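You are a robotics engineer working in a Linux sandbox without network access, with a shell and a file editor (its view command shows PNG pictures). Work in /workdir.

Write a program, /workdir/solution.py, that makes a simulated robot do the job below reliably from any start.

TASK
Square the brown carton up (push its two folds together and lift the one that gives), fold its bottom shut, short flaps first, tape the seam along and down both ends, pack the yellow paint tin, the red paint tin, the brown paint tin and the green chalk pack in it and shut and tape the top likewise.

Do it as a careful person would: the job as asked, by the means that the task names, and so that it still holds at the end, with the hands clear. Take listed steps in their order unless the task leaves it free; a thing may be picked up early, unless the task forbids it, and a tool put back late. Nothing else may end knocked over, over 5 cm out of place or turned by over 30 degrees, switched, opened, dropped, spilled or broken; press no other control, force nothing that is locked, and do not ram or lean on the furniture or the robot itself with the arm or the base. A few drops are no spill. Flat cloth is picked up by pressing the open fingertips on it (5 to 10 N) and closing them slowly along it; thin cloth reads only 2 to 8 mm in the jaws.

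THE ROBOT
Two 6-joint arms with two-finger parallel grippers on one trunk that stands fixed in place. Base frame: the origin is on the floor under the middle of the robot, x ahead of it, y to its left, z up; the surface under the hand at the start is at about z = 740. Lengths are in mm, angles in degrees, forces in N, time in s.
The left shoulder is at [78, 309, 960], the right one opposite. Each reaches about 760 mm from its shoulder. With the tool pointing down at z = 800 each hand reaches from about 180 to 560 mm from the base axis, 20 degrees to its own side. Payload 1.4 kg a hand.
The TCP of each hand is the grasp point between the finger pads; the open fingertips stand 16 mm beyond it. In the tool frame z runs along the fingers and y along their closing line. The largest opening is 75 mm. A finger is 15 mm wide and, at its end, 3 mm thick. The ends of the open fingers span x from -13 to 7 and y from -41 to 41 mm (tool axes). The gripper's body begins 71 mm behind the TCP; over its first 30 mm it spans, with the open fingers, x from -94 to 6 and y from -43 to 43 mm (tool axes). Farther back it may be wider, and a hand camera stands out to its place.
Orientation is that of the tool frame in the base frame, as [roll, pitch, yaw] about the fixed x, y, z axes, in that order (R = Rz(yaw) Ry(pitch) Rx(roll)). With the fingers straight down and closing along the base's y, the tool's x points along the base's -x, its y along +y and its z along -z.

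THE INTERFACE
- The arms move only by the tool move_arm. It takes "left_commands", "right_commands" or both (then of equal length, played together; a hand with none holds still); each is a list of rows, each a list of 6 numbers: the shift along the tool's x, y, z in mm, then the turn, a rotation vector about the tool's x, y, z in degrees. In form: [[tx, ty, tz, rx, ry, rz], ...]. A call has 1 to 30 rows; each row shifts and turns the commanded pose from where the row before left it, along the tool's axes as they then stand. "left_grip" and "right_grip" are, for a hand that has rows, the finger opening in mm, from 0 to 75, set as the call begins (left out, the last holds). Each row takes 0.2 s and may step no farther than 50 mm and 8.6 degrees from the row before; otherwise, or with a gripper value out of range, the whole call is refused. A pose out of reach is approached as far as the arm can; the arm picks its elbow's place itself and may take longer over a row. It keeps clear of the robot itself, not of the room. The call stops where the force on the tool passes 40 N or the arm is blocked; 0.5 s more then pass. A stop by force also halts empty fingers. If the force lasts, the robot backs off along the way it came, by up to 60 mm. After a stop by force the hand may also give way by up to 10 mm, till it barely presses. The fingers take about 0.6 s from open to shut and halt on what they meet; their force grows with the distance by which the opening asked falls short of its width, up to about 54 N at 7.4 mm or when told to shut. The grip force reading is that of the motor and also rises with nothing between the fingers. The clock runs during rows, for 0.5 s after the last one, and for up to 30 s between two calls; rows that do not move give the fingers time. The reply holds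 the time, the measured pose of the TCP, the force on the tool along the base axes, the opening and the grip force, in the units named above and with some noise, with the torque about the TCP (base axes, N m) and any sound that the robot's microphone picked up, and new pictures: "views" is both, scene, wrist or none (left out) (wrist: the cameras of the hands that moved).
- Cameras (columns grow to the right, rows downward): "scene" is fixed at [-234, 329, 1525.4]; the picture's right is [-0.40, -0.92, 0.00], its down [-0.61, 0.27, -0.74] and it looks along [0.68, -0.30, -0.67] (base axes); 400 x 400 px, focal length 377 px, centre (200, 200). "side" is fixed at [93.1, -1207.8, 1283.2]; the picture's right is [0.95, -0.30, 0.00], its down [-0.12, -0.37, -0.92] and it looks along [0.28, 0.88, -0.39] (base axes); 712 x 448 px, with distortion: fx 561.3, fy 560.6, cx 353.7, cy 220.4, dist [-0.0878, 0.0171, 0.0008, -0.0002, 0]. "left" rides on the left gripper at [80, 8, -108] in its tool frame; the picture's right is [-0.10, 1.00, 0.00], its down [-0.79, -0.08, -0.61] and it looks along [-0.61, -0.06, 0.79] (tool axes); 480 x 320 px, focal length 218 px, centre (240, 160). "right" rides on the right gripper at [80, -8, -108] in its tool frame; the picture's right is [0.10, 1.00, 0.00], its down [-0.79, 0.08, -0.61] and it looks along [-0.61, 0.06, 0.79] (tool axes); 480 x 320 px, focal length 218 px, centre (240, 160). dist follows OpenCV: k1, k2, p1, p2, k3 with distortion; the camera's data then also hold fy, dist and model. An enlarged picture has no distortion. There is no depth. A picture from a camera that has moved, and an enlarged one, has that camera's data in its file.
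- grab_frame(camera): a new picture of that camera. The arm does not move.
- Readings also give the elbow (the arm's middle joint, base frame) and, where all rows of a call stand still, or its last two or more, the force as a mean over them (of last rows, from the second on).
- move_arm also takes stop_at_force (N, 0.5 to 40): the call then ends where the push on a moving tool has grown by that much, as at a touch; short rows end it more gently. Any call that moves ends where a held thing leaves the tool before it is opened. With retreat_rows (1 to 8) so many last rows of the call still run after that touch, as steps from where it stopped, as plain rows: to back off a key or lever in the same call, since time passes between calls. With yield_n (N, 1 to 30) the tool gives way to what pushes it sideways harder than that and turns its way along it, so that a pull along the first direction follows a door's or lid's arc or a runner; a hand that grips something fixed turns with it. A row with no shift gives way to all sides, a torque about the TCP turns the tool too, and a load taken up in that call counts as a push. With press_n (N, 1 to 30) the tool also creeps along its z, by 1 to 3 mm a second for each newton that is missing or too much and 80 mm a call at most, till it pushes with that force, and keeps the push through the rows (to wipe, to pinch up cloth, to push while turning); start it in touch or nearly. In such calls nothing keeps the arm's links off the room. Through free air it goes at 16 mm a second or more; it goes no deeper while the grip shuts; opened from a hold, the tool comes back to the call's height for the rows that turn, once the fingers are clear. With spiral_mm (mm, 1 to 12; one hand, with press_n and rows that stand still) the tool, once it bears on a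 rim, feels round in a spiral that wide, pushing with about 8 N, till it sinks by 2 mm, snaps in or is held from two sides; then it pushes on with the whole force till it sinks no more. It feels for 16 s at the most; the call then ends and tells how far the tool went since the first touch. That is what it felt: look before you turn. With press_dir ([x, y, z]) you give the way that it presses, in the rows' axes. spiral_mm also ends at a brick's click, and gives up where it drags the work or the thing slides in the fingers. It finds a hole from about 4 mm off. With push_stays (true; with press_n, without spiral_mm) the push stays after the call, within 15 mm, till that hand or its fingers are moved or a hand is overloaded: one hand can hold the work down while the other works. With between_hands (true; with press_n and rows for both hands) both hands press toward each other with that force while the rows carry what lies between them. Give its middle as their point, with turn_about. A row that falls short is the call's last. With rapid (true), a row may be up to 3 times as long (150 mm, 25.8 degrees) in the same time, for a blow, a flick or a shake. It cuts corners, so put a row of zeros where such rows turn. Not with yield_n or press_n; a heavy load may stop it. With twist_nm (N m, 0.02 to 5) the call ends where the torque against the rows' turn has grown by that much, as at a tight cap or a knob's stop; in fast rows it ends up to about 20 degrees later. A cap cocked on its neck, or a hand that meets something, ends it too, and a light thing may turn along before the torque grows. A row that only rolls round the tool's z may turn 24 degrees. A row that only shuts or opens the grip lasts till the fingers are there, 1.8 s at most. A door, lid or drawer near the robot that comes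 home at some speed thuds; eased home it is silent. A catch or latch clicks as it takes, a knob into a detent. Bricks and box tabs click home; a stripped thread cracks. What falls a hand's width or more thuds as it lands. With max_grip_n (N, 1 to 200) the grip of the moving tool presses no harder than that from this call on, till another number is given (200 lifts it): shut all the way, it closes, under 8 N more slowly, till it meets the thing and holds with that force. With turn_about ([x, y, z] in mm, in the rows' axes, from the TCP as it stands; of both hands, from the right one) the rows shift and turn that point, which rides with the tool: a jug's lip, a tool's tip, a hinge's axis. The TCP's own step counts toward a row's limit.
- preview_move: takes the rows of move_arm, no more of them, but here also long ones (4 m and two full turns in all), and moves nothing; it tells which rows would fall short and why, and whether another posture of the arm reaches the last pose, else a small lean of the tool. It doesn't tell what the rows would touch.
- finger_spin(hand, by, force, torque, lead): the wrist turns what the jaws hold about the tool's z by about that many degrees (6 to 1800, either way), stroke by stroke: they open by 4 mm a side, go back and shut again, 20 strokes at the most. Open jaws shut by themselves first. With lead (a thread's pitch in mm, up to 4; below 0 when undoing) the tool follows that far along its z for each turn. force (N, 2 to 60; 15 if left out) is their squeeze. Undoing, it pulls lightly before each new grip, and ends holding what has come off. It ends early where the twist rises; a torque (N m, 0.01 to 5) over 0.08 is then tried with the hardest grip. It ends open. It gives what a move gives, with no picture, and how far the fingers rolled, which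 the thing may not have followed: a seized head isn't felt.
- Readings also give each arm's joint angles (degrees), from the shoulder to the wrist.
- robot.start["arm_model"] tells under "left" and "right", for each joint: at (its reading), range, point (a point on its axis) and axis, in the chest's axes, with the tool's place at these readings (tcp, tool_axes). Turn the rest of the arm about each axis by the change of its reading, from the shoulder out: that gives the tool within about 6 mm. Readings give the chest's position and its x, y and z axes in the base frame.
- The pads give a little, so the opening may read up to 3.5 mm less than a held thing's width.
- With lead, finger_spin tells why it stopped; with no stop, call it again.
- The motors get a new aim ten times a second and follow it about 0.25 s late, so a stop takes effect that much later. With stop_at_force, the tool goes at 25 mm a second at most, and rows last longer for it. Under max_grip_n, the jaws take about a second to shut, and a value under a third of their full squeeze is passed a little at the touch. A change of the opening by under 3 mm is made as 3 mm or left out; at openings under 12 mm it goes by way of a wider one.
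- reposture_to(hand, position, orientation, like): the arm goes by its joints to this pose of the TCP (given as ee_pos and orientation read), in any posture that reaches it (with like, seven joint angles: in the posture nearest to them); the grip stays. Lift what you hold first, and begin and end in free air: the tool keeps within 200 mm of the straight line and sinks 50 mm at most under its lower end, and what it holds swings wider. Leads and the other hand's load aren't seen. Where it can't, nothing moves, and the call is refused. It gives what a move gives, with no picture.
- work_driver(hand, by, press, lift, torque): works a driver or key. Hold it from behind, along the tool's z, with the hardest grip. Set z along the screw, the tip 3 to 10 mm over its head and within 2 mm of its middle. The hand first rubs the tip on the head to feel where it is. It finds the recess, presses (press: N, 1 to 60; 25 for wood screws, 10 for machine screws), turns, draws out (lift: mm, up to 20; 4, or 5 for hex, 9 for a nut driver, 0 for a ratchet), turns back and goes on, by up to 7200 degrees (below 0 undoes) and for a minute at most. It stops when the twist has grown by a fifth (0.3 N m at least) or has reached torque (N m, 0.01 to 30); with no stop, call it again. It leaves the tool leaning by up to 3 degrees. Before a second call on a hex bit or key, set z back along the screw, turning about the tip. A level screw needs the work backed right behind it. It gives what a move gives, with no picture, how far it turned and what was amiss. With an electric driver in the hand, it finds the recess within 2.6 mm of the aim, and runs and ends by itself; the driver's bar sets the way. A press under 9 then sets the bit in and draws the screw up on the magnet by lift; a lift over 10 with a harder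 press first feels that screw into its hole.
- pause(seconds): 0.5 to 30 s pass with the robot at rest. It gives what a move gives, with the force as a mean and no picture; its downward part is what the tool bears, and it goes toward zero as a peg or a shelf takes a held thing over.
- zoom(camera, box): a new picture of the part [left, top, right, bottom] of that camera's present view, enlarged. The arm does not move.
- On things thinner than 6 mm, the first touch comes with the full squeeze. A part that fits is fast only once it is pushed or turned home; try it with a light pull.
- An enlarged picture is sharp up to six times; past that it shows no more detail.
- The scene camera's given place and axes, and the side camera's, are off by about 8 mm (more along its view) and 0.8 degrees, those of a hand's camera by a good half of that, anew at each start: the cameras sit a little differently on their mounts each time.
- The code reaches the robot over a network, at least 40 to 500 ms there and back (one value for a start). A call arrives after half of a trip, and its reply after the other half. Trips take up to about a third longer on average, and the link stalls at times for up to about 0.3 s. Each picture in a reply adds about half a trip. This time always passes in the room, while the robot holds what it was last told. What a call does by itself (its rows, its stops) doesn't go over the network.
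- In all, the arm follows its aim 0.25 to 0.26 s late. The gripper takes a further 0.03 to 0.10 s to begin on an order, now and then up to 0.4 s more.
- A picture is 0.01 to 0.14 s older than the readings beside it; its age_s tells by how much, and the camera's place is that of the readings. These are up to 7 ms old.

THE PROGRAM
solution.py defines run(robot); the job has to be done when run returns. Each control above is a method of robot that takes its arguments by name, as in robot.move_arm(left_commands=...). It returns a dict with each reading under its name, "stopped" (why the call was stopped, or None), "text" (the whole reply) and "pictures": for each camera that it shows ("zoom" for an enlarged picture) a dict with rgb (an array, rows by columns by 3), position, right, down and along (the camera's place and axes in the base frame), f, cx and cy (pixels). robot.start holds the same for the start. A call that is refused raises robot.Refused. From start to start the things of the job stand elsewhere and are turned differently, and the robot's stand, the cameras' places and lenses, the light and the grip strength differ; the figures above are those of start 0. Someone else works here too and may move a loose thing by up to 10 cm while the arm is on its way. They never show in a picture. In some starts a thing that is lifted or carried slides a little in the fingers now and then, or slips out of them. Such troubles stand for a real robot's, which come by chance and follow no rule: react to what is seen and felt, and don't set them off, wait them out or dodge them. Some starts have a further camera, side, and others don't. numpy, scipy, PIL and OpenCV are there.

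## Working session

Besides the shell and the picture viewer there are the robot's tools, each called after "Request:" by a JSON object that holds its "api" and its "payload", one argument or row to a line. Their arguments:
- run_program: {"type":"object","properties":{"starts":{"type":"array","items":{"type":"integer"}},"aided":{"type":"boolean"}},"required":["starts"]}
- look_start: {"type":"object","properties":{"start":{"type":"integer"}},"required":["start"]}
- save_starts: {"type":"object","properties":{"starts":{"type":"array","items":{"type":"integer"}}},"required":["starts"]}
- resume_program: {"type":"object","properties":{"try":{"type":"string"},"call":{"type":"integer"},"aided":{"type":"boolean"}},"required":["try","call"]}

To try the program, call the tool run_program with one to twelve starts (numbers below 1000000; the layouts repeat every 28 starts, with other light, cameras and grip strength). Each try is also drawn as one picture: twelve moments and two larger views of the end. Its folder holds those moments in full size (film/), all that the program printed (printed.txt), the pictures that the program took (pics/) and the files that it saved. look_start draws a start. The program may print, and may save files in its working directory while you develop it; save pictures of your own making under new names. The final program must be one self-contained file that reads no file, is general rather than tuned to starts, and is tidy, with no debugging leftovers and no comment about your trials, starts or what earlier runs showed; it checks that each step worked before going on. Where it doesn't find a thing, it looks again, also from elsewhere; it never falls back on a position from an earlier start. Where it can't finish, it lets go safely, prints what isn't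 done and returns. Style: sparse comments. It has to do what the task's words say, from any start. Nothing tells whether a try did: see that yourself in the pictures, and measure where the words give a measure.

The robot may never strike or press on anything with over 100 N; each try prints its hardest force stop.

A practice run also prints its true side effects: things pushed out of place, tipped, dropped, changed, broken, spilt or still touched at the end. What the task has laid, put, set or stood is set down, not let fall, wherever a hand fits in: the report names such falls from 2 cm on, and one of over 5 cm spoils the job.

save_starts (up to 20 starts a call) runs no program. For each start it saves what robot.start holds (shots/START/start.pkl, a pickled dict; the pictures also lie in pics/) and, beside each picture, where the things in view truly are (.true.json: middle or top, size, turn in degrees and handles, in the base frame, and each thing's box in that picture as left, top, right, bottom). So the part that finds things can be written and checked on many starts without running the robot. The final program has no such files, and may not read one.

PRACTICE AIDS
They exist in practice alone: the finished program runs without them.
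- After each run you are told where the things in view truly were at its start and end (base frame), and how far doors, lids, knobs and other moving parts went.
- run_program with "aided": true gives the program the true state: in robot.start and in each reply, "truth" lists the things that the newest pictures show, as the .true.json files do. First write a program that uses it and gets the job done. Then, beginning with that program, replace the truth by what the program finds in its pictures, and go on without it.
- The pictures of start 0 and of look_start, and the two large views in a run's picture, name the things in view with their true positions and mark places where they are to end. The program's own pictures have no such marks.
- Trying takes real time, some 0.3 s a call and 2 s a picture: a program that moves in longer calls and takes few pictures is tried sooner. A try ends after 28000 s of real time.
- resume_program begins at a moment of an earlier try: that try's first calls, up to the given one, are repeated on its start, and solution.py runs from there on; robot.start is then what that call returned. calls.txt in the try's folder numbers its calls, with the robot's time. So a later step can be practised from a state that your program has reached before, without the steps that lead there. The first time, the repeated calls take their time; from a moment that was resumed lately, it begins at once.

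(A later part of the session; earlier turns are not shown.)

View /workdir/scratch/a.png

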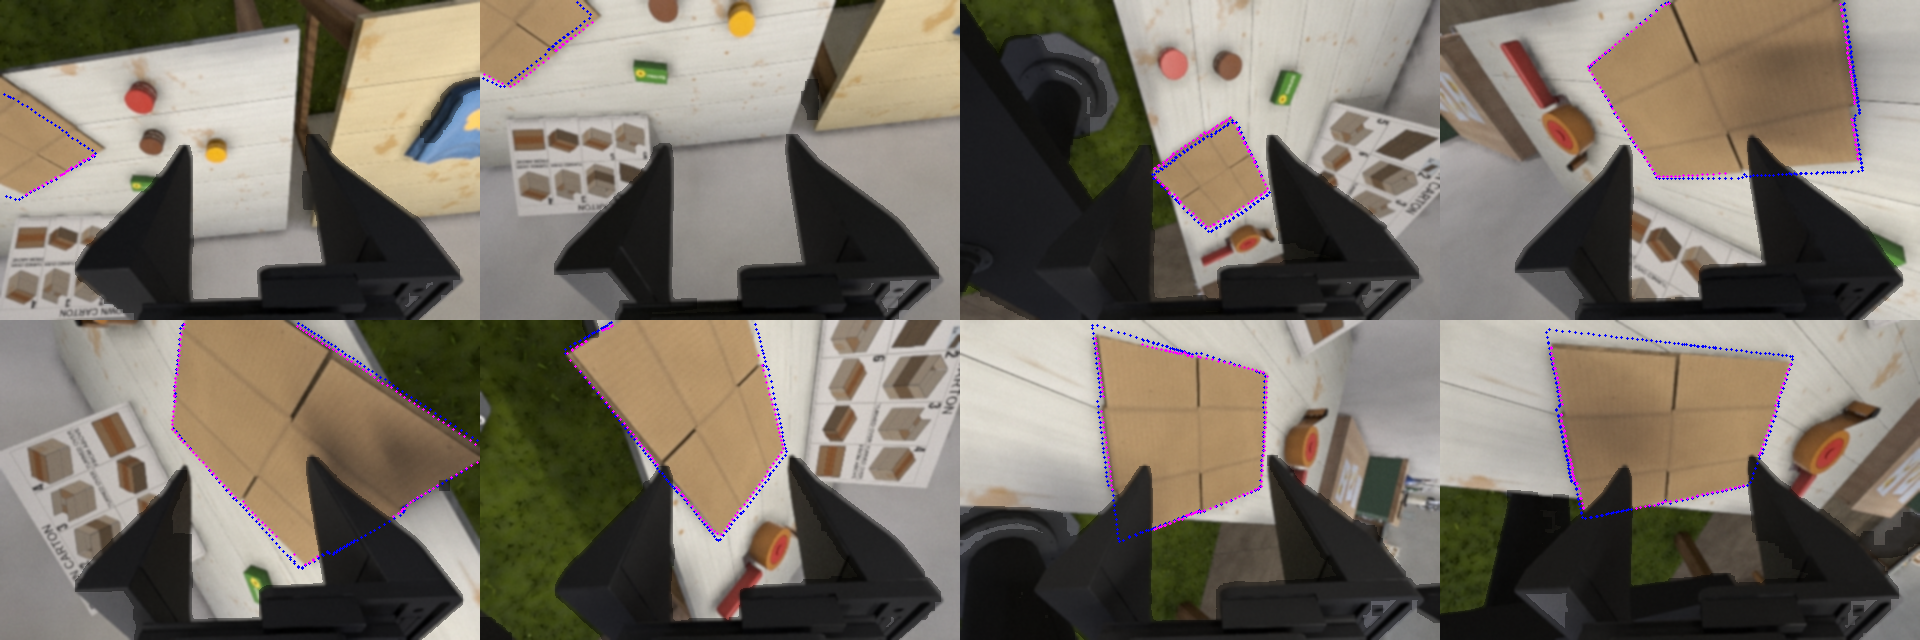

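```bash
cd /workdir; ls; wc -l src/*.py; cat tools/b.sh; ls runs | tail -20
```

```text
__pycache__
dev
pics
runs
scratch
shots
solution.py
src
start0
tools
  449 src/10_base.py
  381 src/20_sight.py
  158 src/30_poses.py
  490 src/40_job.py
  393 src/50_steps.py
 1871 total
#!/bin/bash
# b.sh LAST [run stage] [extra.py] : development build
cd /workdir; R=None; [ -n "$2" ] && R="('$2',$3)"
{ cat src/10_base.py src/20_sight.py src/30_poses.py src/40_job.py src/50_steps.py; echo; echo "LAST=${1:-99}; RESUME=$R; PROBE=${PROBE:-0}"; cat dev/harness.py $4; } > solution.py; python3 -m py_compile solution.py
[ -n "$2" ] && grep "== $3 " runs/$2/log.txt; true
105_start1
106_start1
107_start6
108_start0
108_start1
108_start2
108_start4
108_start5
108_start7
108_start8
108_start9
109_start0
109_start10
109_start14
109_start15
109_start20
109_start5
109_start7
109_start9
110_start9
```

```bash
cd /workdir; cat src/10_base.py
```

```text
from contextlib import suppress
from dataclasses import dataclass, replace
from functools import lru_cache, partial
from itertools import product

import cv2
import numpy as np
from scipy.spatial.transform import Rotation

TABLE = 740.0
SIDE = {'left': 1, 'right': -1}
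OTHER = {'left': 'right', 'right': 'left'}
LIMITS = np.array([[-148, 173], [-88, 118], [37, 175], [-88, 88], [2, 178], [-118, 118]], float)
STIFFNESS = np.array([80, 80, 80, 10.5, 10.5, 10])
DOWN = np.diag([-1.0, 1.0, -1.0])
TIP = np.array([0.0, 0.0, 16.0])
PAD = np.array([-3.0, 0.0, 16.0])
EDGE = np.array([0.0, 3.0, 16.0])
UP = np.array([0.0, 0.0, 1.0])
STEP_PRICE = 0.6


class Trouble(Exception):
    pass


def V(*a):
    return np.array(a, float)


def unit(v):
    return v / np.linalg.norm(v, axis=-1, keepdims=True)


def sin(a):
    return np.sin(np.radians(a))


def cos(a):
    return np.cos(np.radians(a))


def atan(y, x):
    return np.degrees(np.arctan2(y, x))


def wrap(a, period=360):
    return (a + period / 2) % period - period / 2


def Rx(a):
    return np.array([[1, 0, 0], [0, cos(a), -sin(a)], [0, sin(a), cos(a)]])


def Ry(a):
    return np.array([[cos(a), 0, sin(a)], [0, 1, 0], [-sin(a), 0, cos(a)]])


def Rz(a):
    return np.array([[cos(a), -sin(a), 0], [sin(a), cos(a), 0], [0, 0, 1]])


def turn(vector):
    return cv2.Rodrigues(np.radians(np.array(vector, float)))[0]


def rotvec(R):
    return Rotation.from_matrix(R).as_rotvec(degrees=True)


class Pose:
    """A frame, with the force (N) and moment (N m) that a hand is to exert there."""

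    def __init__(self, p, R=np.eye(3), wrench=np.zeros(6)):
        self.p, self.R, self.wrench = np.array(p, float), R, wrench

    def __matmul__(self, other):
        return Pose(self.p + self.R @ other.p, self.R @ other.R)

    def __call__(self, *point):
        return np.asarray(point[0] if len(point) == 1 else point, float) @ self.R.T + self.p

    def inverse(self):
        return Pose(-self.R.T @ self.p, self.R.T)

    def moved(self, *by):
        return Pose(self.p + (by[0] if len(by) == 1 else V(*by)), self.R, self.wrench)

    def pushing(self, force, at=TIP):
        force = np.asarray(force, float)
        return Pose(self.p, self.R, self.wrench + np.r_[force, np.cross(self.R @ at / 1000, force)])

    def twisting(self, moment):
        return Pose(self.p, self.R, self.wrench + np.r_[0, 0, 0, moment])

    def toward(self, other, t):
        return Pose(self.p + t * (other.p - self.p), turn(t * rotvec(other.R @ self.R.T)) @ self.R,
                    self.wrench + t * (other.wrench - self.wrench))


def rows_between(a, b, step, swing):
    """A change of force counts as a way too, since the soft arm covers it as long as it touches nothing."""
    force = np.linalg.norm((b.wrench - a.wrench)[:3])
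    way, angle = np.linalg.norm(b.p - a.p) + 3 * force, np.linalg.norm(rotvec(b.R @ a.R.T))
    return int(np.ceil(max(way / step, angle / swing, force / 3, 1)))


def place(point, R, at=TIP):
    return Pose(point - R @ np.asarray(at, float), R)


def level(x, y, yaw=0, z=TABLE):
    return Pose((x, y, z), Rz(yaw))


def hand(heading, tilt):
    """Fingers down, then swung forward by tilt toward the heading."""
    return Rz(heading) @ Ry(-tilt) @ DOWN


def best_of(options, margins):
    """The option whose smallest margin is the greatest, and that margin."""
    best, most = None, -np.inf
    for option in options:
        low = np.inf
        for margin in margins(option):
            low = min(low, margin)
            if low <= most:
                break
        else:
            best, most = option, low
    return best, most


def nearest(margins, centre, steps, counts, enough=10):
    """Like best_of, on a grid round the centre, where each step from it has its price."""
    def priced(k):
        price = STEP_PRICE * np.linalg.norm(k)
        yield enough - price
        yield from (margin - price for margin in margins(np.add(centre, np.multiply(k, steps))))

    k, margin = best_of(sorted(product(*(range(-n, n + 1) for n in counts)), key=np.linalg.norm), priced)
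    return np.add(centre, np.multiply(k, steps)), margin + STEP_PRICE * np.linalg.norm(k)


# ---------------------------------------------------------------- arms

def chain(side, q):
    s = SIDE[side]
    base = V(60, 300 * s, 960)
    R = Rz(-s * q[0])
    points, axes = [base, base + 20 * R[:, 0]], [-s * UP] + [R[:, 1]] * 3
    for angle, link in zip(q[1:4], ((0, 0, 264), (-60, 0, 245), (0, 0, 74))):
        R = R @ Ry(angle)
        points.append(points[-1] + R @ link)
    axes.append(-s * R[:, 0])
    R = R @ Rx(-s * (q[4] - 90)) @ Rz(-s * q[5])
    points.append(points[-1])
    axes.append(-s * R[:, 2])
    return Pose(points[-1] + R @ (44, 0, 166.3), R), np.array(points), np.array(axes)


def fk(side, q):
    return chain(side, q)[0]


def ik(side, pose):
    s = SIDE[side]
    wrist = pose(-44, 0, -166.3) - V(60, 300 * s, 960)
    bearing = atan(wrist[1], wrist[0])
    M = Rz(-bearing) @ pose.R
    yaw = -np.degrees(np.arcsin(np.clip(M[1, 2], -1, 1)))
    pitch = wrap(atan(M[0, 2], M[2, 2]) - 120) + 120
    N = Rx(-yaw) @ Ry(-pitch) @ M
    x, y = np.hypot(*wrist[:2]) - 20 - 74 * sin(pitch), wrist[2] - 74 * cos(pitch)
    upper, fore = 264, np.hypot(60, 245)
    c = (x * x + y * y - upper ** 2 - fore ** 2) / (2 * upper * fore)
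    bend = np.degrees(np.arccos(np.clip(c, -1, 1)))
    shoulder = atan(x, y) - atan(fore * sin(bend), upper + fore * cos(bend))
    elbow = bend + 13.76 - 200 * max(0, c - 1)
    return V(-s * bearing, shoulder, elbow, pitch - shoulder - elbow, 90 - s * yaw, -s * atan(N[1, 0], N[0, 0]))


def torques(side, q, wrench):
    tool, points, axes = chain(side, q)
    return (axes * (np.cross((tool.p - points) / 1000, wrench[:3]) + wrench[3:])).sum(1)


def sag(q):
    """How far the links give under the arm's own weight."""
    upper, fore, hand = sin(np.cumsum(q[1:4]) - (0, 14, 0)) * (8.0, 4.6, 1.45)
    return V(0, 0.05 * (upper + fore + hand), 0.05 * (fore + hand), 0.13 * hand, 0, 0)


def slack(q):
    return float(np.minimum(q - LIMITS[:, 0], LIMITS[:, 1] - q).min())


FINGER = np.array([[0, 2, 11, 6], [-2, 3, -2, 8], [-7, 5, -18, 12], [-10, 8, -36, 16], [-45, 4, -46, 14],
                   [-72, 4, -54, 12], [-90, 4, -58, 8], [-4, 17, -57, 12]], float)
PALM = np.array([[x, y, -76, 20] for x in (-14, -44, -74) for y in (-23, 23)] +
                [[-44, 0, z, 32] for z in (-110, -140, -170)] +
                [[x, 0, -120, 8] for x in (0, 20, 40, 60)] + [[87, 0, -114, 20]], float)


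def hand_balls(width):
    finger = FINGER + (0, width / 2, 0, 0)
    return np.vstack([finger, finger * (1, -1, 1, 1), PALM])


ARM_RADII = (32, 32, 25, 42, 45, 50, 55, 60, 48, 46, 46)
SHUT, OPEN, NOTHING = hand_balls(0), hand_balls(75), np.zeros((0, 4))
LATTICE = V(*product(np.linspace(-1, 1, 7), np.linspace(-1, 1, 7), (-1, 0, 1)))


class Block:
    def __init__(self, pose, *half):
        self.pose, self.half = pose, V(*half)

    def gap(self, balls):
        d = np.abs((balls[:, :3] - self.pose.p) @ self.pose.R) - self.half
        return (np.linalg.norm(np.maximum(d, 0), axis=1) + np.minimum(d.max(1), 0) - balls[:, 3]).min()

    @property
    def balls(self):
        return np.c_[self.pose(LATTICE * self.half), np.zeros(len(LATTICE))]


def height(balls):
    return (balls[:, 2] - balls[:, 3]).min() - TABLE


def gap_between(a, b):
    return (np.linalg.norm(a[:, None, :3] - b[None, :, :3], axis=2) - a[:, None, 3] - b[None, :, 3]).min()


def find_way(start, goal, gap, room=25):
    """Joint postures from start to goal that keep clear, by two random trees grown toward each other."""
    ends = [(q, min(gap(q) - 3, room)) for q in (start, goal)]

    def free(a, b):
        n = int(np.abs(b - a).max() / 2.5) + 1
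        for k in np.random.default_rng(n).permutation(n):
            q = a + (b - a) * (k + 1) / n
            if gap(q) < min([room] + [g + max(0, np.abs(q - e).max() - 8) for e, g in ends]):
                return False
        return True

    if free(start, goal):
        return [goal]
    rng = np.random.default_rng(0)
    trees = [[[start]], [[goal]]]
    for i in range(1500):
        own, other = trees[i % 2], trees[1 - i % 2]
        aim = np.clip(start + (goal - start) * rng.random() + rng.normal(0, 15 + i / 20, 6), *(LIMITS + (4, -4)).T)
        near = min(own, key=lambda way: np.linalg.norm(way[-1] - aim))
        q = near[-1] + (aim - near[-1]) * min(1, 35 / np.linalg.norm(aim - near[-1]))
        if not free(near[-1], q):
            continue
        own.append(near + [q])
        link = min(other, key=lambda way: np.linalg.norm(way[-1] - q))
        if free(q, link[-1]):
            rest = (own[-1] + link[::-1])[::1 - 2 * (i % 2)]
            way = [start]
            while len(rest) > 1:
                rest = rest[next(k for k in range(len(rest) - 1, 0, -1) if k == 1 or free(rest[0], rest[k])):]
                way.append(rest[0])
            return way[1:]
    raise Trouble('no clear way for the arm')


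class Arm:
    def __init__(self, side, reply):
        self.side = side
        self.offset, self.base = np.zeros(6), np.zeros(3)
        self.friction = V(0.5, 0.55, 0.5, 0.3, 0.3, 0.3)
        self.load, self.held = None, NOTHING
        self.read(reply)
        self.reset()
        picture = reply['pictures'][side]
        axes = Rotation.from_matrix(np.c_[picture['right'], picture['down'], picture['along']]).as_matrix()
        self.mount = self.reading.inverse() @ Pose(picture['position'], axes)

    def read(self, reply):
        h = self.side
        R = Rotation.from_euler('xyz', reply[h + '_orientation'], degrees=True).as_matrix()
        self.reading = Pose(reply[h + '_ee_pos'], R)
        self.q = ik(h, self.reading)
        self.force = np.array(reply.get(h + '_mean force', reply[h + '_contact_force']), float)
        self.width = reply[h + '_gripper_width']

    def reset(self):
        self.command, self.aim = self.reading, self.pose
        self.q_aim, self.heading, self.bias = self.q, np.zeros(6), np.zeros(6)

    def true(self, q):
        return fk(self.side, q + self.offset + sag(q)).moved(self.base)

    @property
    def pose(self):
        return self.true(self.q)

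    def joints(self, pose):
        q = ik(self.side, pose.moved(-self.base)) - self.offset
        return q - sag(q)

    def balls(self, q, shape=None):
        """The hand and the arm as rows of centre and radius."""
        shape = np.vstack([hand_balls(self.width), self.held]) if shape is None else shape
        tool, p, axes = chain(self.side, q + self.offset)
        out = SIDE[self.side] * axes[4]
        arm = [p[4] + 40 * out, p[4] + 68 * out, (p[3] + p[4]) / 2 + 55 * out]
        arm += [*np.linspace(p[3], p[2], 5), *np.linspace(p[2], p[1], 6)[1:4]]
        return np.c_[np.vstack([tool(shape[:, :3]), arm]) + self.base, np.r_[shape[:, 3], ARM_RADII]]

    def steer(self, pose):
        """The command that makes the soft joints rest at this pose under its wrench, their load and friction."""
        if self.load:
            pose = pose.pushing(self.load[0] * UP, self.load[1])
        q = self.joints(pose)
        self.worst = min(getattr(self, 'worst', (99,)), (slack(q), *q.round()))  #DEV
        if slack(q) < -15:
            raise Trouble('out of reach')
        q = np.clip(q, *LIMITS.T)
        self.heading = np.clip(self.heading + (q - self.q_aim) / 0.3, -1, 1)
        self.bias = self.bias * np.exp(-np.abs(q - self.q_aim).max() / 30)
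        self.q_aim = q
        q = q + self.bias + self.heading * self.friction + np.degrees(torques(self.side, q, pose.wrench) / STIFFNESS)
        return fk(self.side, np.clip(q, *LIMITS.T))

    def trim(self):
        error = self.q_aim - self.q
        wrong = np.abs(error) > 0.06
        self.heading = np.where(wrong & (self.heading * np.sign(error) < 0.6), 0.6 * np.sign(error), self.heading)
        self.bias = np.clip(self.bias + wrong * error, -2.5, 2.5)

    def row(self, command):
        step = self.command.inverse() @ command
        self.command = command
        return np.r_[step.p, rotvec(step.R)]


class Body:
    def __init__(self, robot):
        self.robot, self.reply = robot, robot.start
        self.arms = {h: Arm(h, robot.start) for h in SIDE}
        self.left, self.right = self.arms['left'], self.arms['right']
        self.blocks = {}

    def take(self, reply):
        self.reply = reply
        for arm in self.arms.values():
            arm.read(reply)
        return reply

    def move(self, left=None, right=None, step=30.0, swing=6.0, rest=0, **options):
        """Leads the hands through their poses in step."""
        ways = {h: list(w) if isinstance(w, (list, tuple)) else [w]
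                for h, w in (('left', left), ('right', right)) if w is not None}
        for h in SIDE:
            if h + '_grip' in options:
                ways.setdefault(h, [self.arms[h].aim])
        commands = {h: [] for h in ways}
        for i in range(max(map(len, ways.values()))):
            legs = {h: (self.arms[h].aim, w[min(i, len(w) - 1)]) for h, w in ways.items()}
            n = max(rows_between(a, b, step, swing) for a, b in legs.values())
            for h, (a, b) in legs.items():
                commands[h] += [self.arms[h].steer(a.toward(b, k / n)) for k in range(1, n + 1)]
                self.arms[h].aim = b
        self.send(commands, rest, **options)

    def gap(self, side, width=0, ignore=()):
        """How far a posture keeps from the table, the things and the robot itself."""
        arm, other = self.arms[side], self.arms[OTHER[side]]
        shape, others = np.vstack([hand_balls(max(arm.width, width)), arm.held]), other.balls(other.q)
        blocks = [block for name, block in self.blocks.items() if name not in ignore]

        def gap(q):
            own = arm.balls(q, shape)
            upper_arm = np.linspace((60, 300 * SIDE[side], 930, 42), (*own[-4, :3], 42), 7)
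            return min([height(own), gap_between(own, others) - 22, gap_between(own[:len(shape)], upper_arm)] +
                       [block.gap(own) for block in blocks])
        return gap

    def room(self, *ignore, **hands):
        """The least of the joints' slack (degrees) and half the gaps (mm) that these poses and hand shapes leave."""
        found, shapes = [], []
        for side, (pose, shape) in hands.items():
            q = self.arms[side].joints(pose)
            if slack(q) < -6:
                return slack(q)
            shapes.append(self.arms[side].balls(q, shape))
            found += [slack(q)] + [block.gap(shapes[-1]) / 2 for name, block in self.blocks.items()
                                   if name != 'carton' and name not in ignore]
        return min(found + [(gap_between(*shapes) - 5) / 1.5] if len(shapes) == 2 else found)

    def travel(self, side, pose, grip=None, ignore=(), **options):
        arm = self.arms[side]
        if slack(arm.joints(pose)) < -10:
            raise Trouble('out of reach')
        goal = np.clip(arm.joints(pose), *LIMITS.T)
        if grip is not None:
            options[side + '_grip'] = grip
        for _ in range(2):
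            way = [arm.q_aim] + find_way(arm.q_aim, goal, self.gap(side, grip or 0, ignore))
            poses = []
            for a, b in zip(way, way[1:]):
                n = int(max(np.abs(b - a).max() / 7, np.linalg.norm(arm.true(b).p - arm.true(a).p) / 40)) + 1
                poses += [arm.true(a + (b - a) * k / n) for k in range(1, n + 1)]
            self.move(**{side: poses}, step=48, swing=8.3, **options)
            if np.abs(arm.q - goal).max() < 4:
                return
            print('TRAVEL AGAIN', side, arm.q - goal)  #DEV
            arm.reset()
        raise Trouble('the arm does not get where it is sent')

    def settle(self, *hands, within=0.7):
        """Takes out what the joints fall short of their aim in free air."""
        for _ in range(5):
            arms = [a for a in map(self.arms.get, hands) if np.linalg.norm(a.pose.p - a.aim.p) > within]
            if not arms:
                break
            for arm in arms:
                arm.trim()
            self.move(**{arm.side: arm.aim for arm in arms})

    def grip(self, side, width):
        self.move(**{side: [self.arms[side].aim] * 4, side + '_grip': width})
        return self.arms[side].width

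    def send(self, commands, rest=0, **options):
        rows = {h: [] for h in commands}
        for poses in zip(*commands.values()):
            starts = [self.arms[h].command for h in commands]
            n = max(rows_between(a, b, 49, 8.4) for a, b in zip(starts, poses))
            for h, a, b in zip(commands, starts, poses):
                rows[h] += [self.arms[h].row(a.toward(b, k / n)).tolist() for k in range(1, n + 1)]
        for h in rows:
            rows[h] += [[0.0] * 6] * rest
        count = len(next(iter(rows.values())))
        for i in range(0, count, 30):
            reply = self.take(self.robot.move_arm(**{h + '_commands': r[i:i + 30] for h, r in rows.items()}, **options))
            short = [text for key, text in reply.items() if 'out of reach' in key]
            if short: print('SHORT', self.robot.n, short)  #DEV
            if reply['stopped'] or any('other arm' in text for text in short):
                print('STOP', reply['stopped'])  #DEV
                for h in rows:
                    self.arms[h].reset()
                raise Trouble(f'the arm was stopped ({reply["stopped"] or "by the other arm"})')
```

```bash
cd /workdir; cat src/20_sight.py
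```

```text
# ---------------------------------------------------------------- sight

SHEET = Pose((0, -96.5, 0), Rx(63))
FLAT = 2.2


def ramp(x, low, high):
    return np.clip((x - low) / (high - low), 0, 1)


def sample(image, pixels):
    flat = (pixels.reshape(-1, pixels.shape[-2], 2) - 0.5).astype(np.float32)
    values = cv2.remap(image, flat, None, cv2.INTER_LINEAR)
    return values.reshape(pixels.shape[:-1] + image.shape[2:])


class View:
    """A hand camera's picture, with a map for each colour, judged against the pale table."""

    def __init__(self, picture, arm):
        self.arm, self.q = arm, arm.q
        self.f, self.centre = picture['f'], V(picture['cx'], picture['cy'])
        self.rgb = cv2.GaussianBlur(picture['rgb'].astype(np.float32), (0, 0), 0.7)
        tone = np.log(self.rgb + 4)
        tone -= np.median(tone[tone[..., 2] >= np.percentile(tone[..., 2], 88)], axis=0)
        a, b, light = tone[..., 0] - tone[..., 1], tone[..., 1] - tone[..., 2], tone.mean(2)
        hue, depth = atan(b, a), np.hypot(a, b)

        def colour(low, high, pale, deep):
            off = np.abs(wrap(hue - (low + high) / 2)) - (high - low) / 2
            return ramp(off, 10, 0) * ramp(depth, pale, deep)

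        self.maps = {
            'card': colour(44, 70, 0.08, 0.28),
            'tape': colour(48, 68, 0.42, 0.55),
            'yellow': colour(72, 90, 0.3, 0.7) * ramp(light, -1.3, -1.0),
            'red': colour(-8, 15, 0.15, 0.4),
            'brown': colour(24, 40, 0.08, 0.25) * ramp(light, -0.2, -0.45),
            'green': colour(112, 150, 0.12, 0.35),
            'pale': ramp(depth, 0.2, 0.12) * ramp(light, -0.6, -0.4),
            'ink': ramp(light, -0.2, -0.45)}
        robot = np.uint8((light < -0.9) & (b < 0.08) & (a < 0.08))
        self.light, self.shown = light, np.float32(1 - cv2.dilate(cv2.erode(robot, np.ones((5, 5))), np.ones((11, 11))))

    def camera(self):
        return self.arm.true(self.q) @ self.arm.mount

    def project(self, points):
        p = self.camera().inverse()(points)
        return self.centre + self.f * p[..., :2] / np.maximum(p[..., 2:], 1)

    def outline(self, parts):
        """Points along the silhouette of convex parts: the two corners that each lies between, its share and normal."""
        pixels = self.project(np.vstack(parts))
        starts = np.cumsum([0] + [len(part) for part in parts])
        hulls = [i + cv2.convexHull(np.float32(pixels[i:j]), returnPoints=False)[:, 0] for i, j in zip(starts, starts[1:])]
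        rows = []
        for hull in hulls:
            for i, j in zip(hull, np.roll(hull, -1)):
                n = int(min(np.linalg.norm(pixels[j] - pixels[i]), 600) / 5 + 0.7)
                rows += [(i, j, (k + 0.5) / n) for k in range(n)]
        i, j, t = np.reshape(rows, (-1, 3)).T
        i, j, t = np.int32(i), np.int32(j), t[:, None]
        corners = np.vstack(parts)
        points = self.project(corners[i] * (1 - t) + corners[j] * t)
        normals = unit(pixels[j] - pixels[i]) @ [[0, -1], [1, 0]]
        keep = ((points > 2) & (points < 2 * self.centre - 2)).all(1)
        for hull in hulls:
            edges = pixels[np.roll(hull, -1)] - pixels[hull]
            for out in (1, 3):
                spokes = (points + out * normals)[:, None] - pixels[hull]
                keep &= (spokes[..., 0] * edges[:, 1] - spokes[..., 1] * edges[:, 0]).max(1) > 0
        return i[keep], j[keep], t[keep], points[keep], normals[keep]

    def edges(self, parts, colour, reach):
        """The outline's points that have an edge of this colour within reach, with where it lies, and their share."""
        i, j, t, points, normals = self.outline(parts)
        if not len(i):
            return i, j, t, points, normals, 0
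        steps = np.arange(-reach - 4, reach + 4.1, 0.5)
        lines = points[:, None] + steps[:, None] * normals[:, None]
        like, shown = sample(self.maps[colour], lines), sample(self.shown, lines)
        window = lambda values, start: np.stack([values[:, start + k:len(steps) - 16 + start + k] for k in range(6)])
        clear = np.minimum(window(shown, 1).min(0), window(shown, 10).min(0)) > 0.9
        score = (window(like, 1).mean(0) - window(like, 10).mean(0)) * clear
        best = (score * (1 - 0.4 * (steps[8:-8] / reach) ** 2)).argmax(1)
        good = score[np.arange(len(i)), best] > 0.35
        near = points + steps[8 + best, None] * normals
        fine = np.arange(-3, 3.1, 0.25)
        rgb = sample(self.rgb, near[:, None] + fine[:, None] * normals[:, None])
        slope = np.einsum('nkc,nc->nk', rgb[:, 4:] - rgb[:, :-4], rgb[:, -1] - rgb[:, 0])
        weight = np.maximum(slope - 0.6 * slope.max(1, keepdims=True), 1e-6)
        found = near + (weight @ fine[2:-2] / weight.sum(1))[:, None] * normals
        return i[good], j[good], t[good], found[good], normals[good], clear[:, len(steps) // 2 - 8].sum()


def fit(views, shape, colour, x, spread, reaches=(25, 16, 10, 6, 4, 2.5)):
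    """Fits the silhouette of shape(x) to the views. Returns x and the share of the outline that is seen there."""
    x, spread = np.array(x, float), np.array(spread, float)
    prior = x.copy()
    for reach in reaches:
        parts = shape(x)
        matches = [view.edges(parts, colour, reach) for view in views]

        def misses(x):
            corners = np.vstack(shape(x))
            return np.concatenate([((view.project(corners[i] * (1 - t) + corners[j] * t) - found) * normals).sum(1)
                                   for view, (i, j, t, found, normals, _) in zip(views, matches)])

        miss = misses(x)
        slopes = np.stack([(misses(x + step) - miss) * 100 for step in np.diag(spread / 100)], 1)
        change = np.zeros(len(x))
        for _ in range(8):
            weighted = slopes.T / (1 + ((miss + slopes @ change) / (0.3 * reach)) ** 2) / max(4, reach)
            firmness = weighted @ slopes + np.eye(len(x))
            change = -np.linalg.solve(firmness, weighted @ miss + (x - prior) / spread)
        x = x + change * spread
    miss = misses(x)
    fit.miss = miss  #DEV
    return x, (np.abs(miss) < 2).sum() / max(sum(m[-1] for m in matches), 15)


def colour_at(views, colour, points):
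    """The mean of a colour over the views that show these points, and how many do."""
    total, count = 0, 0
    for view in views:
        pixels = view.project(points)
        shown = sample(view.shown, pixels)
        total, count = total + shown * sample(view.maps[colour], pixels), count + shown
    return total / np.maximum(count, 0.5), count


def hunt(views, colour, inside, outside, spots, yaws=(0,)):
    """The spot and yaw at which a pattern's inside points best show a colour and its outside points don't."""
    best = (-np.inf, None)
    for yaw in yaws:
        like = colour_at(views, colour, np.float32(spots[:, None] + np.vstack([inside, outside]) @ Rz(yaw).T))[0]
        scores = like[:, :len(inside)].mean(1) - like[:, len(inside):].mean(1)
        if scores.max() > best[0]:
            best = scores.max(), np.r_[spots[scores.argmax(), :2], yaw]
    return best


def grid(xs, ys, step):
    return slab(np.arange(xs[0], xs[1] + 1, step), np.arange(ys[0], ys[1] + 1, step), [TABLE])


def around(spot, radius, step):
    return grid(spot[0] + V(-radius, radius), spot[1] + V(-radius, radius), step)


def slab(xs, ys, zs):
    return V(*[(x, y, z) for x in xs for y in ys for z in zs])


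def drum(radius, zs, step=15):
    return V(*[(radius * cos(a), radius * sin(a), z) for a in range(0, 360, step) for z in zs])


@dataclass(frozen=True)
class Carton:
    """Where the carton rests and how it is folded.

    Its frame lies in the middle of the walls, x along the long ones and z toward the upper end. Roll is the turn
    from standing so, shear the angle between the walls. The flaps go round from the long one at -y; 0 is straight.
    """
    x: float
    y: float
    yaw: float
    roll: float = -90
    shear: float = FLAT
    upper: tuple = (0, 0, 0, 0)
    lower: tuple = (0, 0, 0, 0)

    def at(self, spot, **changes):
        return replace(self, x=spot[0], y=spot[1], yaw=spot[2], **changes)

    @property
    def spot(self):
        return V(self.x, self.y, self.yaw)

    @property
    def frame(self):
        R = Rz(self.yaw) @ Rx(-self.roll)
        return Pose((self.x, self.y, TABLE - (boards(self.shear, self.upper, self.lower) @ R[2]).min()), R)

    @property
    def rim(self):
        return self.frame @ Pose((0, 0, 50.5))

    @property
    def parts(self):
        return list(self.frame(boards(self.shear, self.upper, self.lower)))

    @property
    def block(self):
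        corners = boards(self.shear, self.upper, self.lower).reshape(-1, 3)
        low, high = corners.min(0), corners.max(0)
        return Block(self.frame @ Pose((low + high) / 2), *(high - low) / 2)


@lru_cache(200)
def boards(shear, upper, lower):
    lean = V(70 * cos(shear), 70 * sin(shear), 0)
    corners = V([-100, 0, 0], [100, 0, 0], [100, 0, 0], [-100, 0, 0]) + np.outer((-1, -1, 1, 1), lean)
    found = []
    for k, start in enumerate(corners):
        along = corners[(k + 1) % 4] - start
        width, wall = np.linalg.norm(along), Pose(start, Rz(atan(along[1], along[0])))
        found.append(wall(slab((-1.5, width + 1.5), (-3.5, 0), (-50.5, 50.5))))
        for end, angle in ((1, upper[k]), (-1, lower[k])):
            flap = wall @ Pose((0, 0, end * (50.5 - 3.5 * (k % 2))), Rx(-end * angle))
            found.append(flap(slab((3, width - 3), (-3.5, 0), (0, end * 71))))
    return np.array(found)


def find_carton(views, guess):
    """The carton near where it is thought to be, and the share of its outline that the views bear out."""
    def carton(x):
        return guess.at(x, shear=x[3], upper=tuple(x[4:8]), lower=tuple(x[8:]))

    flat = guess.shear < 5
    spread = [30, 30, 10, 0.01 if flat else 12 if guess.shear < 60 else 3] + [0.01 if flat or abs(a - 90) < 0.1 else 8 for a in guess.upper]
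    spread += [0.01 if flat or abs(a - 90) < 0.1 else 3 for a in guess.lower]

    def from_spot(spot):
        """Folds that are far from the guess have to fit clearly better, since the leaflet's drawings look like card."""
        folds = np.r_[guess.shear, guess.upper, guess.lower]
        whole = fit(views, lambda x: guess.at(x).parts, 'card', spot, spread[:3], (25, 16, 10))[0]
        near = fit(views, lambda x: carton(x).parts, 'card', np.r_[whole, folds], spread, (8, 6, 4, 2.5))
        far = near if near[1] > 0.9 else fit(views, lambda x: carton(x).parts, 'card', np.r_[spot, folds], spread)
        return far if far[1] > near[1] + 0.04 else near

    x, seen = from_spot(guess.spot)
    if seen < 0.7:
        home = guess.at((0, 0, 0))
        walls = np.vstack(home.parts[::3]) - TABLE * UP
        inside = (walls - walls.mean(0)) * 0.9 + walls.mean(0)
        half = np.abs(np.vstack(home.parts)[:, :2]).max(0) + 15
        outside = np.vstack([slab((-half[0], half[0]), half[1] * V(-0.7, 0, 0.7), [0]),
                             slab(half[0] * V(-0.7, 0, 0.7), (-half[1], half[1]), [0])])
        spot = hunt(views, 'card', inside, outside, around(guess.spot, 150, 10), guess.yaw + np.arange(-45, 46, 7.5))[1]
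        x, seen = max((x, seen), from_spot(spot), key=lambda found: found[1])
    return carton(x), seen


def tape_shown(views, rim):
    """How much of the seam and of each end below it differs from the card on both sides; None where no view tells."""
    parts = [(UP, slab(range(-90, 91, 10), [0], [3.5]))]
    parts += [(V(end, 0, 0), slab([103.5 * end], [0], range(-8, -37, -4))) for end in (1, -1)]
    for normal, line in parts:
        points, shares = rim(line + V(-42, -7, 7, 42)[:, None, None] * (0, 1, 0)), []
        for view in views:
            pixels = view.project(points)
            shown = sample(view.shown, pixels).min(0) > 0.9
            if shown.mean() > 0.5 and unit(rim.inverse()(view.camera().p) - line.mean(0)) @ normal > 0.25:
                tone = np.log(sample(view.rgb, pixels) + 4)
                contrast = np.linalg.norm(tone[1:3] - (tone[0] + tone[3]) / 2, axis=2).min(0)
                tape_shown.contrast.append(np.percentile(contrast[shown], (10, 50)).round(2).tolist())  #DEV
                shares.append(np.mean(contrast[shown] > 0.075))
        yield max(shares, default=None)
tape_shown.contrast = []  #DEV


def camera_place(views):
    """Where a hand's camera sits in the tool frame, from where it sees the tips of the open fingers."""
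    view = views[0]
    light = cv2.resize(np.percentile([v.light for v in views], 75, axis=0), None, fx=4, fy=4)
    across, sums = 0, 0
    for tip in V([4.8, -39.5, 13.3], [4.8, 39.5, 13.3]):
        x, y = np.int32(4 * view.project(view.arm.true(view.q)(tip)))
        rows, columns = np.nonzero(light[y - 130:y + 130, x - 160:x + 160] < -0.6)
        if len(rows) < 50 or rows.min() == 0:
            return None
        top = rows < rows.min() + 14
        pixel = V(columns[top].mean() + x - 159.5, rows[top].mean() + y - 129.5) / 4
        ray = unit(view.arm.mount.R @ V(*(pixel - view.centre), view.f))
        square = np.eye(3) - np.outer(ray, ray)
        across, sums = across + square, sums + square @ tip
    return np.linalg.solve(across, sums)


def fit_arms(views, spot):
    """Fits both arms' joint offsets, bases and camera mounts to pictures of the flat carton."""
    arms = list(dict.fromkeys(view.arm for view in views))
    mounts, spread = [], [30, 30, 6, 1]
    for arm in arms:
        seat = camera_place([view for view in views if view.arm is arm])
        mounts.append(Pose(arm.mount.p if seat is None else seat, arm.mount.R))
        spread += [1.2] * 3 + [3] * 3 + [10, 4, 8] + [5 if seat is None else 0.7] * 3 + [0.5] * 3

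    def shape(x):
        for arm, mount, own in zip(arms, mounts, x[4:].reshape(len(arms), -1)):
            arm.offset, arm.base, arm.mount = own[:6], own[6:9], mount @ Pose(own[9:12], turn(own[12:]))
        return [part + x[3] * unit((part - V(*x[:2], 0)) * (1, 1, 0)) for part in Carton(*x[:3]).parts]

    x, seen = fit(views, shape, 'card', np.r_[spot, np.zeros(len(spread) - 3)], spread, (50, 40, 30, 20, 12, 7, 4, 2.5))
    shape(x)
    return x[:3], seen


def find_flat(views):
    """The flat carton's x, y and yaw, roughly."""
    inside = slab((-150, -75, 0, 75, 150), (-100, -35, 35, 100), [8])
    outside = np.vstack([slab((-195, 195), (-100, -35, 35, 100), [8]), slab((-150, -75, 0, 75, 150), (-145, 145), [8])])
    _, x = hunt(views, 'card', inside, outside, grid((220, 720), (-480, 200), 20), range(-140, 40, 10))
    score, x = hunt(views, 'card', inside, outside, around(x, 30, 10), x[2] + np.arange(-9, 10, 3))
    return x if score > 0.4 else None


def turned_round(views, flat):
    """Whether the slots in the flat carton's upper layer show that it lies the other way round."""
    def slot(u):
        lines = level(*flat)(slab(u + np.arange(-6, 7), np.r_[-115:-55:10, 65:125:10], [10])).reshape(13, -1, 3)
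        light = np.sum([sample(view.light * view.shown, view.project(lines)).mean(1) for view in views], axis=0)
        return light.min() - np.median(light)

    return slot(30) < slot(-30)


def find_thing(views, name, spots, old=None):
    """A thing's x, y, yaw and the height at which it seems to stand, or None."""
    colour, turns = name, [np.arange(-180, 180, 10) if old is None else V(0, -10, 10)]
    if name == 'gun':
        colour, shapes = 'red', [[drum(37, (54, 55)), slab((-190, -64), (-34.5, -14), (15, 43))]]
        inside = np.vstack([drum(22, [55], 90), slab((-180, -145, -110, -74), [-23], [35])])
        outside = np.vstack([drum(55, [55], 90), slab((-165, -105), (-60, 14), [35]), slab((-203, -52), [-23], [35])])
    elif name == 'green':
        turns, shapes = np.arange(-105, 75, 15).reshape(4, 3), [[slab((-37.5, 37.5), (-22.5, 22.5), (0, 26))]]
        inside, outside = slab((-30, 0, 30), (-15, 15), [22]), np.vstack([slab((-25, 25), (-38, 38), [22]), drum(55, [22], 180)])
    else:  # a tin's label goes only part of the way round, so its lid may be all that has its colour
        lid = drum(25, (30, 38))
        turns, shapes = [V(0)], [[lid, drum(23, (3.5, 30))], [lid]]
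        inside, outside = np.vstack([drum(17, [37], 45), [0, 0, 37]]), drum(34, [37], 45)
    spread = 8, 8, 10 if name in ('gun', 'green') else 0.001, 3
    found = [hunt(views, colour, inside, outside, spots, yaws + (0 if old is None else old[2])) for yaws in turns]
    starts = [x for score, x in found if score > 0.35]
    find_thing.score, find_thing.seen = max(score for score, x in found), 0  #DEV
    if not starts:
        return None
    reaches = (6, 4, 3, 3) if old is None else (14, 9, 6, 4, 3, 3)
    x, seen = max((fit(views, lambda x: [level(*x)(part) for part in parts], colour, [*start[:3], TABLE], spread, reaches)
                   for start in starts + [old] * (old is not None) for parts in shapes), key=lambda found: found[1])
    find_thing.seen = seen  #DEV
    return x if seen > 0.35 else None


def find_grip(view, grip, spread):
    """The hold on the tape gun by the edge of its roll: how far it is shifted and turned in the jaws from this one."""
    def held(x):
        return grip @ Pose(x[:3], Ry(x[3]))

    tool, roll = view.arm.true(view.q), drum(55, (5, 53), 10)
    x, seen = fit([view], lambda x: [(tool @ held(x).inverse())(roll)], 'tape', np.zeros(4), spread, (20, 14, 9, 6, 4, 3))
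    print('grip', x, seen)  #DEV
    if seen < 0.4 or abs(x[3]) > 12:
        raise Trouble('the tape gun has slipped in the hand')
    return held(x)


def find_leaflet(views):
    """The leaning leaflet's x, y and yaw, by its two rows of drawings."""
    inside = SHEET(slab(np.add.outer((-146, -49, 49, 146), (-22, 22)).ravel(), (65, 200), [0]))
    outside = SHEET(np.vstack([slab((-146, -49, 49, 146), (15, 122), [0]), slab((-205, 205), (65, 200), [0])]))
    _, x = hunt(views, 'ink', inside, outside, grid((550, 950), (-500, 200), 16), range(-130, -49, 8))
    score, x = hunt(views, 'ink', inside, outside, around(x, 20, 5), x[2] + np.arange(-8, 9, 2))
    find_leaflet.score = score  #DEV
    return x if score > 0.4 else None


def find_table(views, spot):
    """The outline of the table top on which this spot lies."""
    points = grid((100, 800), (-800, 800), 5).reshape(141, -1, 3)
    (pale, count), card = colour_at(views, 'pale', points), colour_at(views, 'card', points)[0]
    flat = np.hypot(*(points - spot)[..., :2].T).T < 100
    top = cv2.morphologyEx(np.uint8((pale > 0.6) | flat), cv2.MORPH_OPEN, np.ones((5, 5)))
    labels = cv2.connectedComponents(cv2.dilate(top, np.ones((3, 3))) | np.uint8((card > 0.6) & (points[..., 1] < spot[1] + 250)))[1]
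    mine = (labels == np.median(labels[flat])) & (pale > 0.6) & (top > 0)
    return cv2.convexHull(np.float32(points[mine][:, :2]))
```

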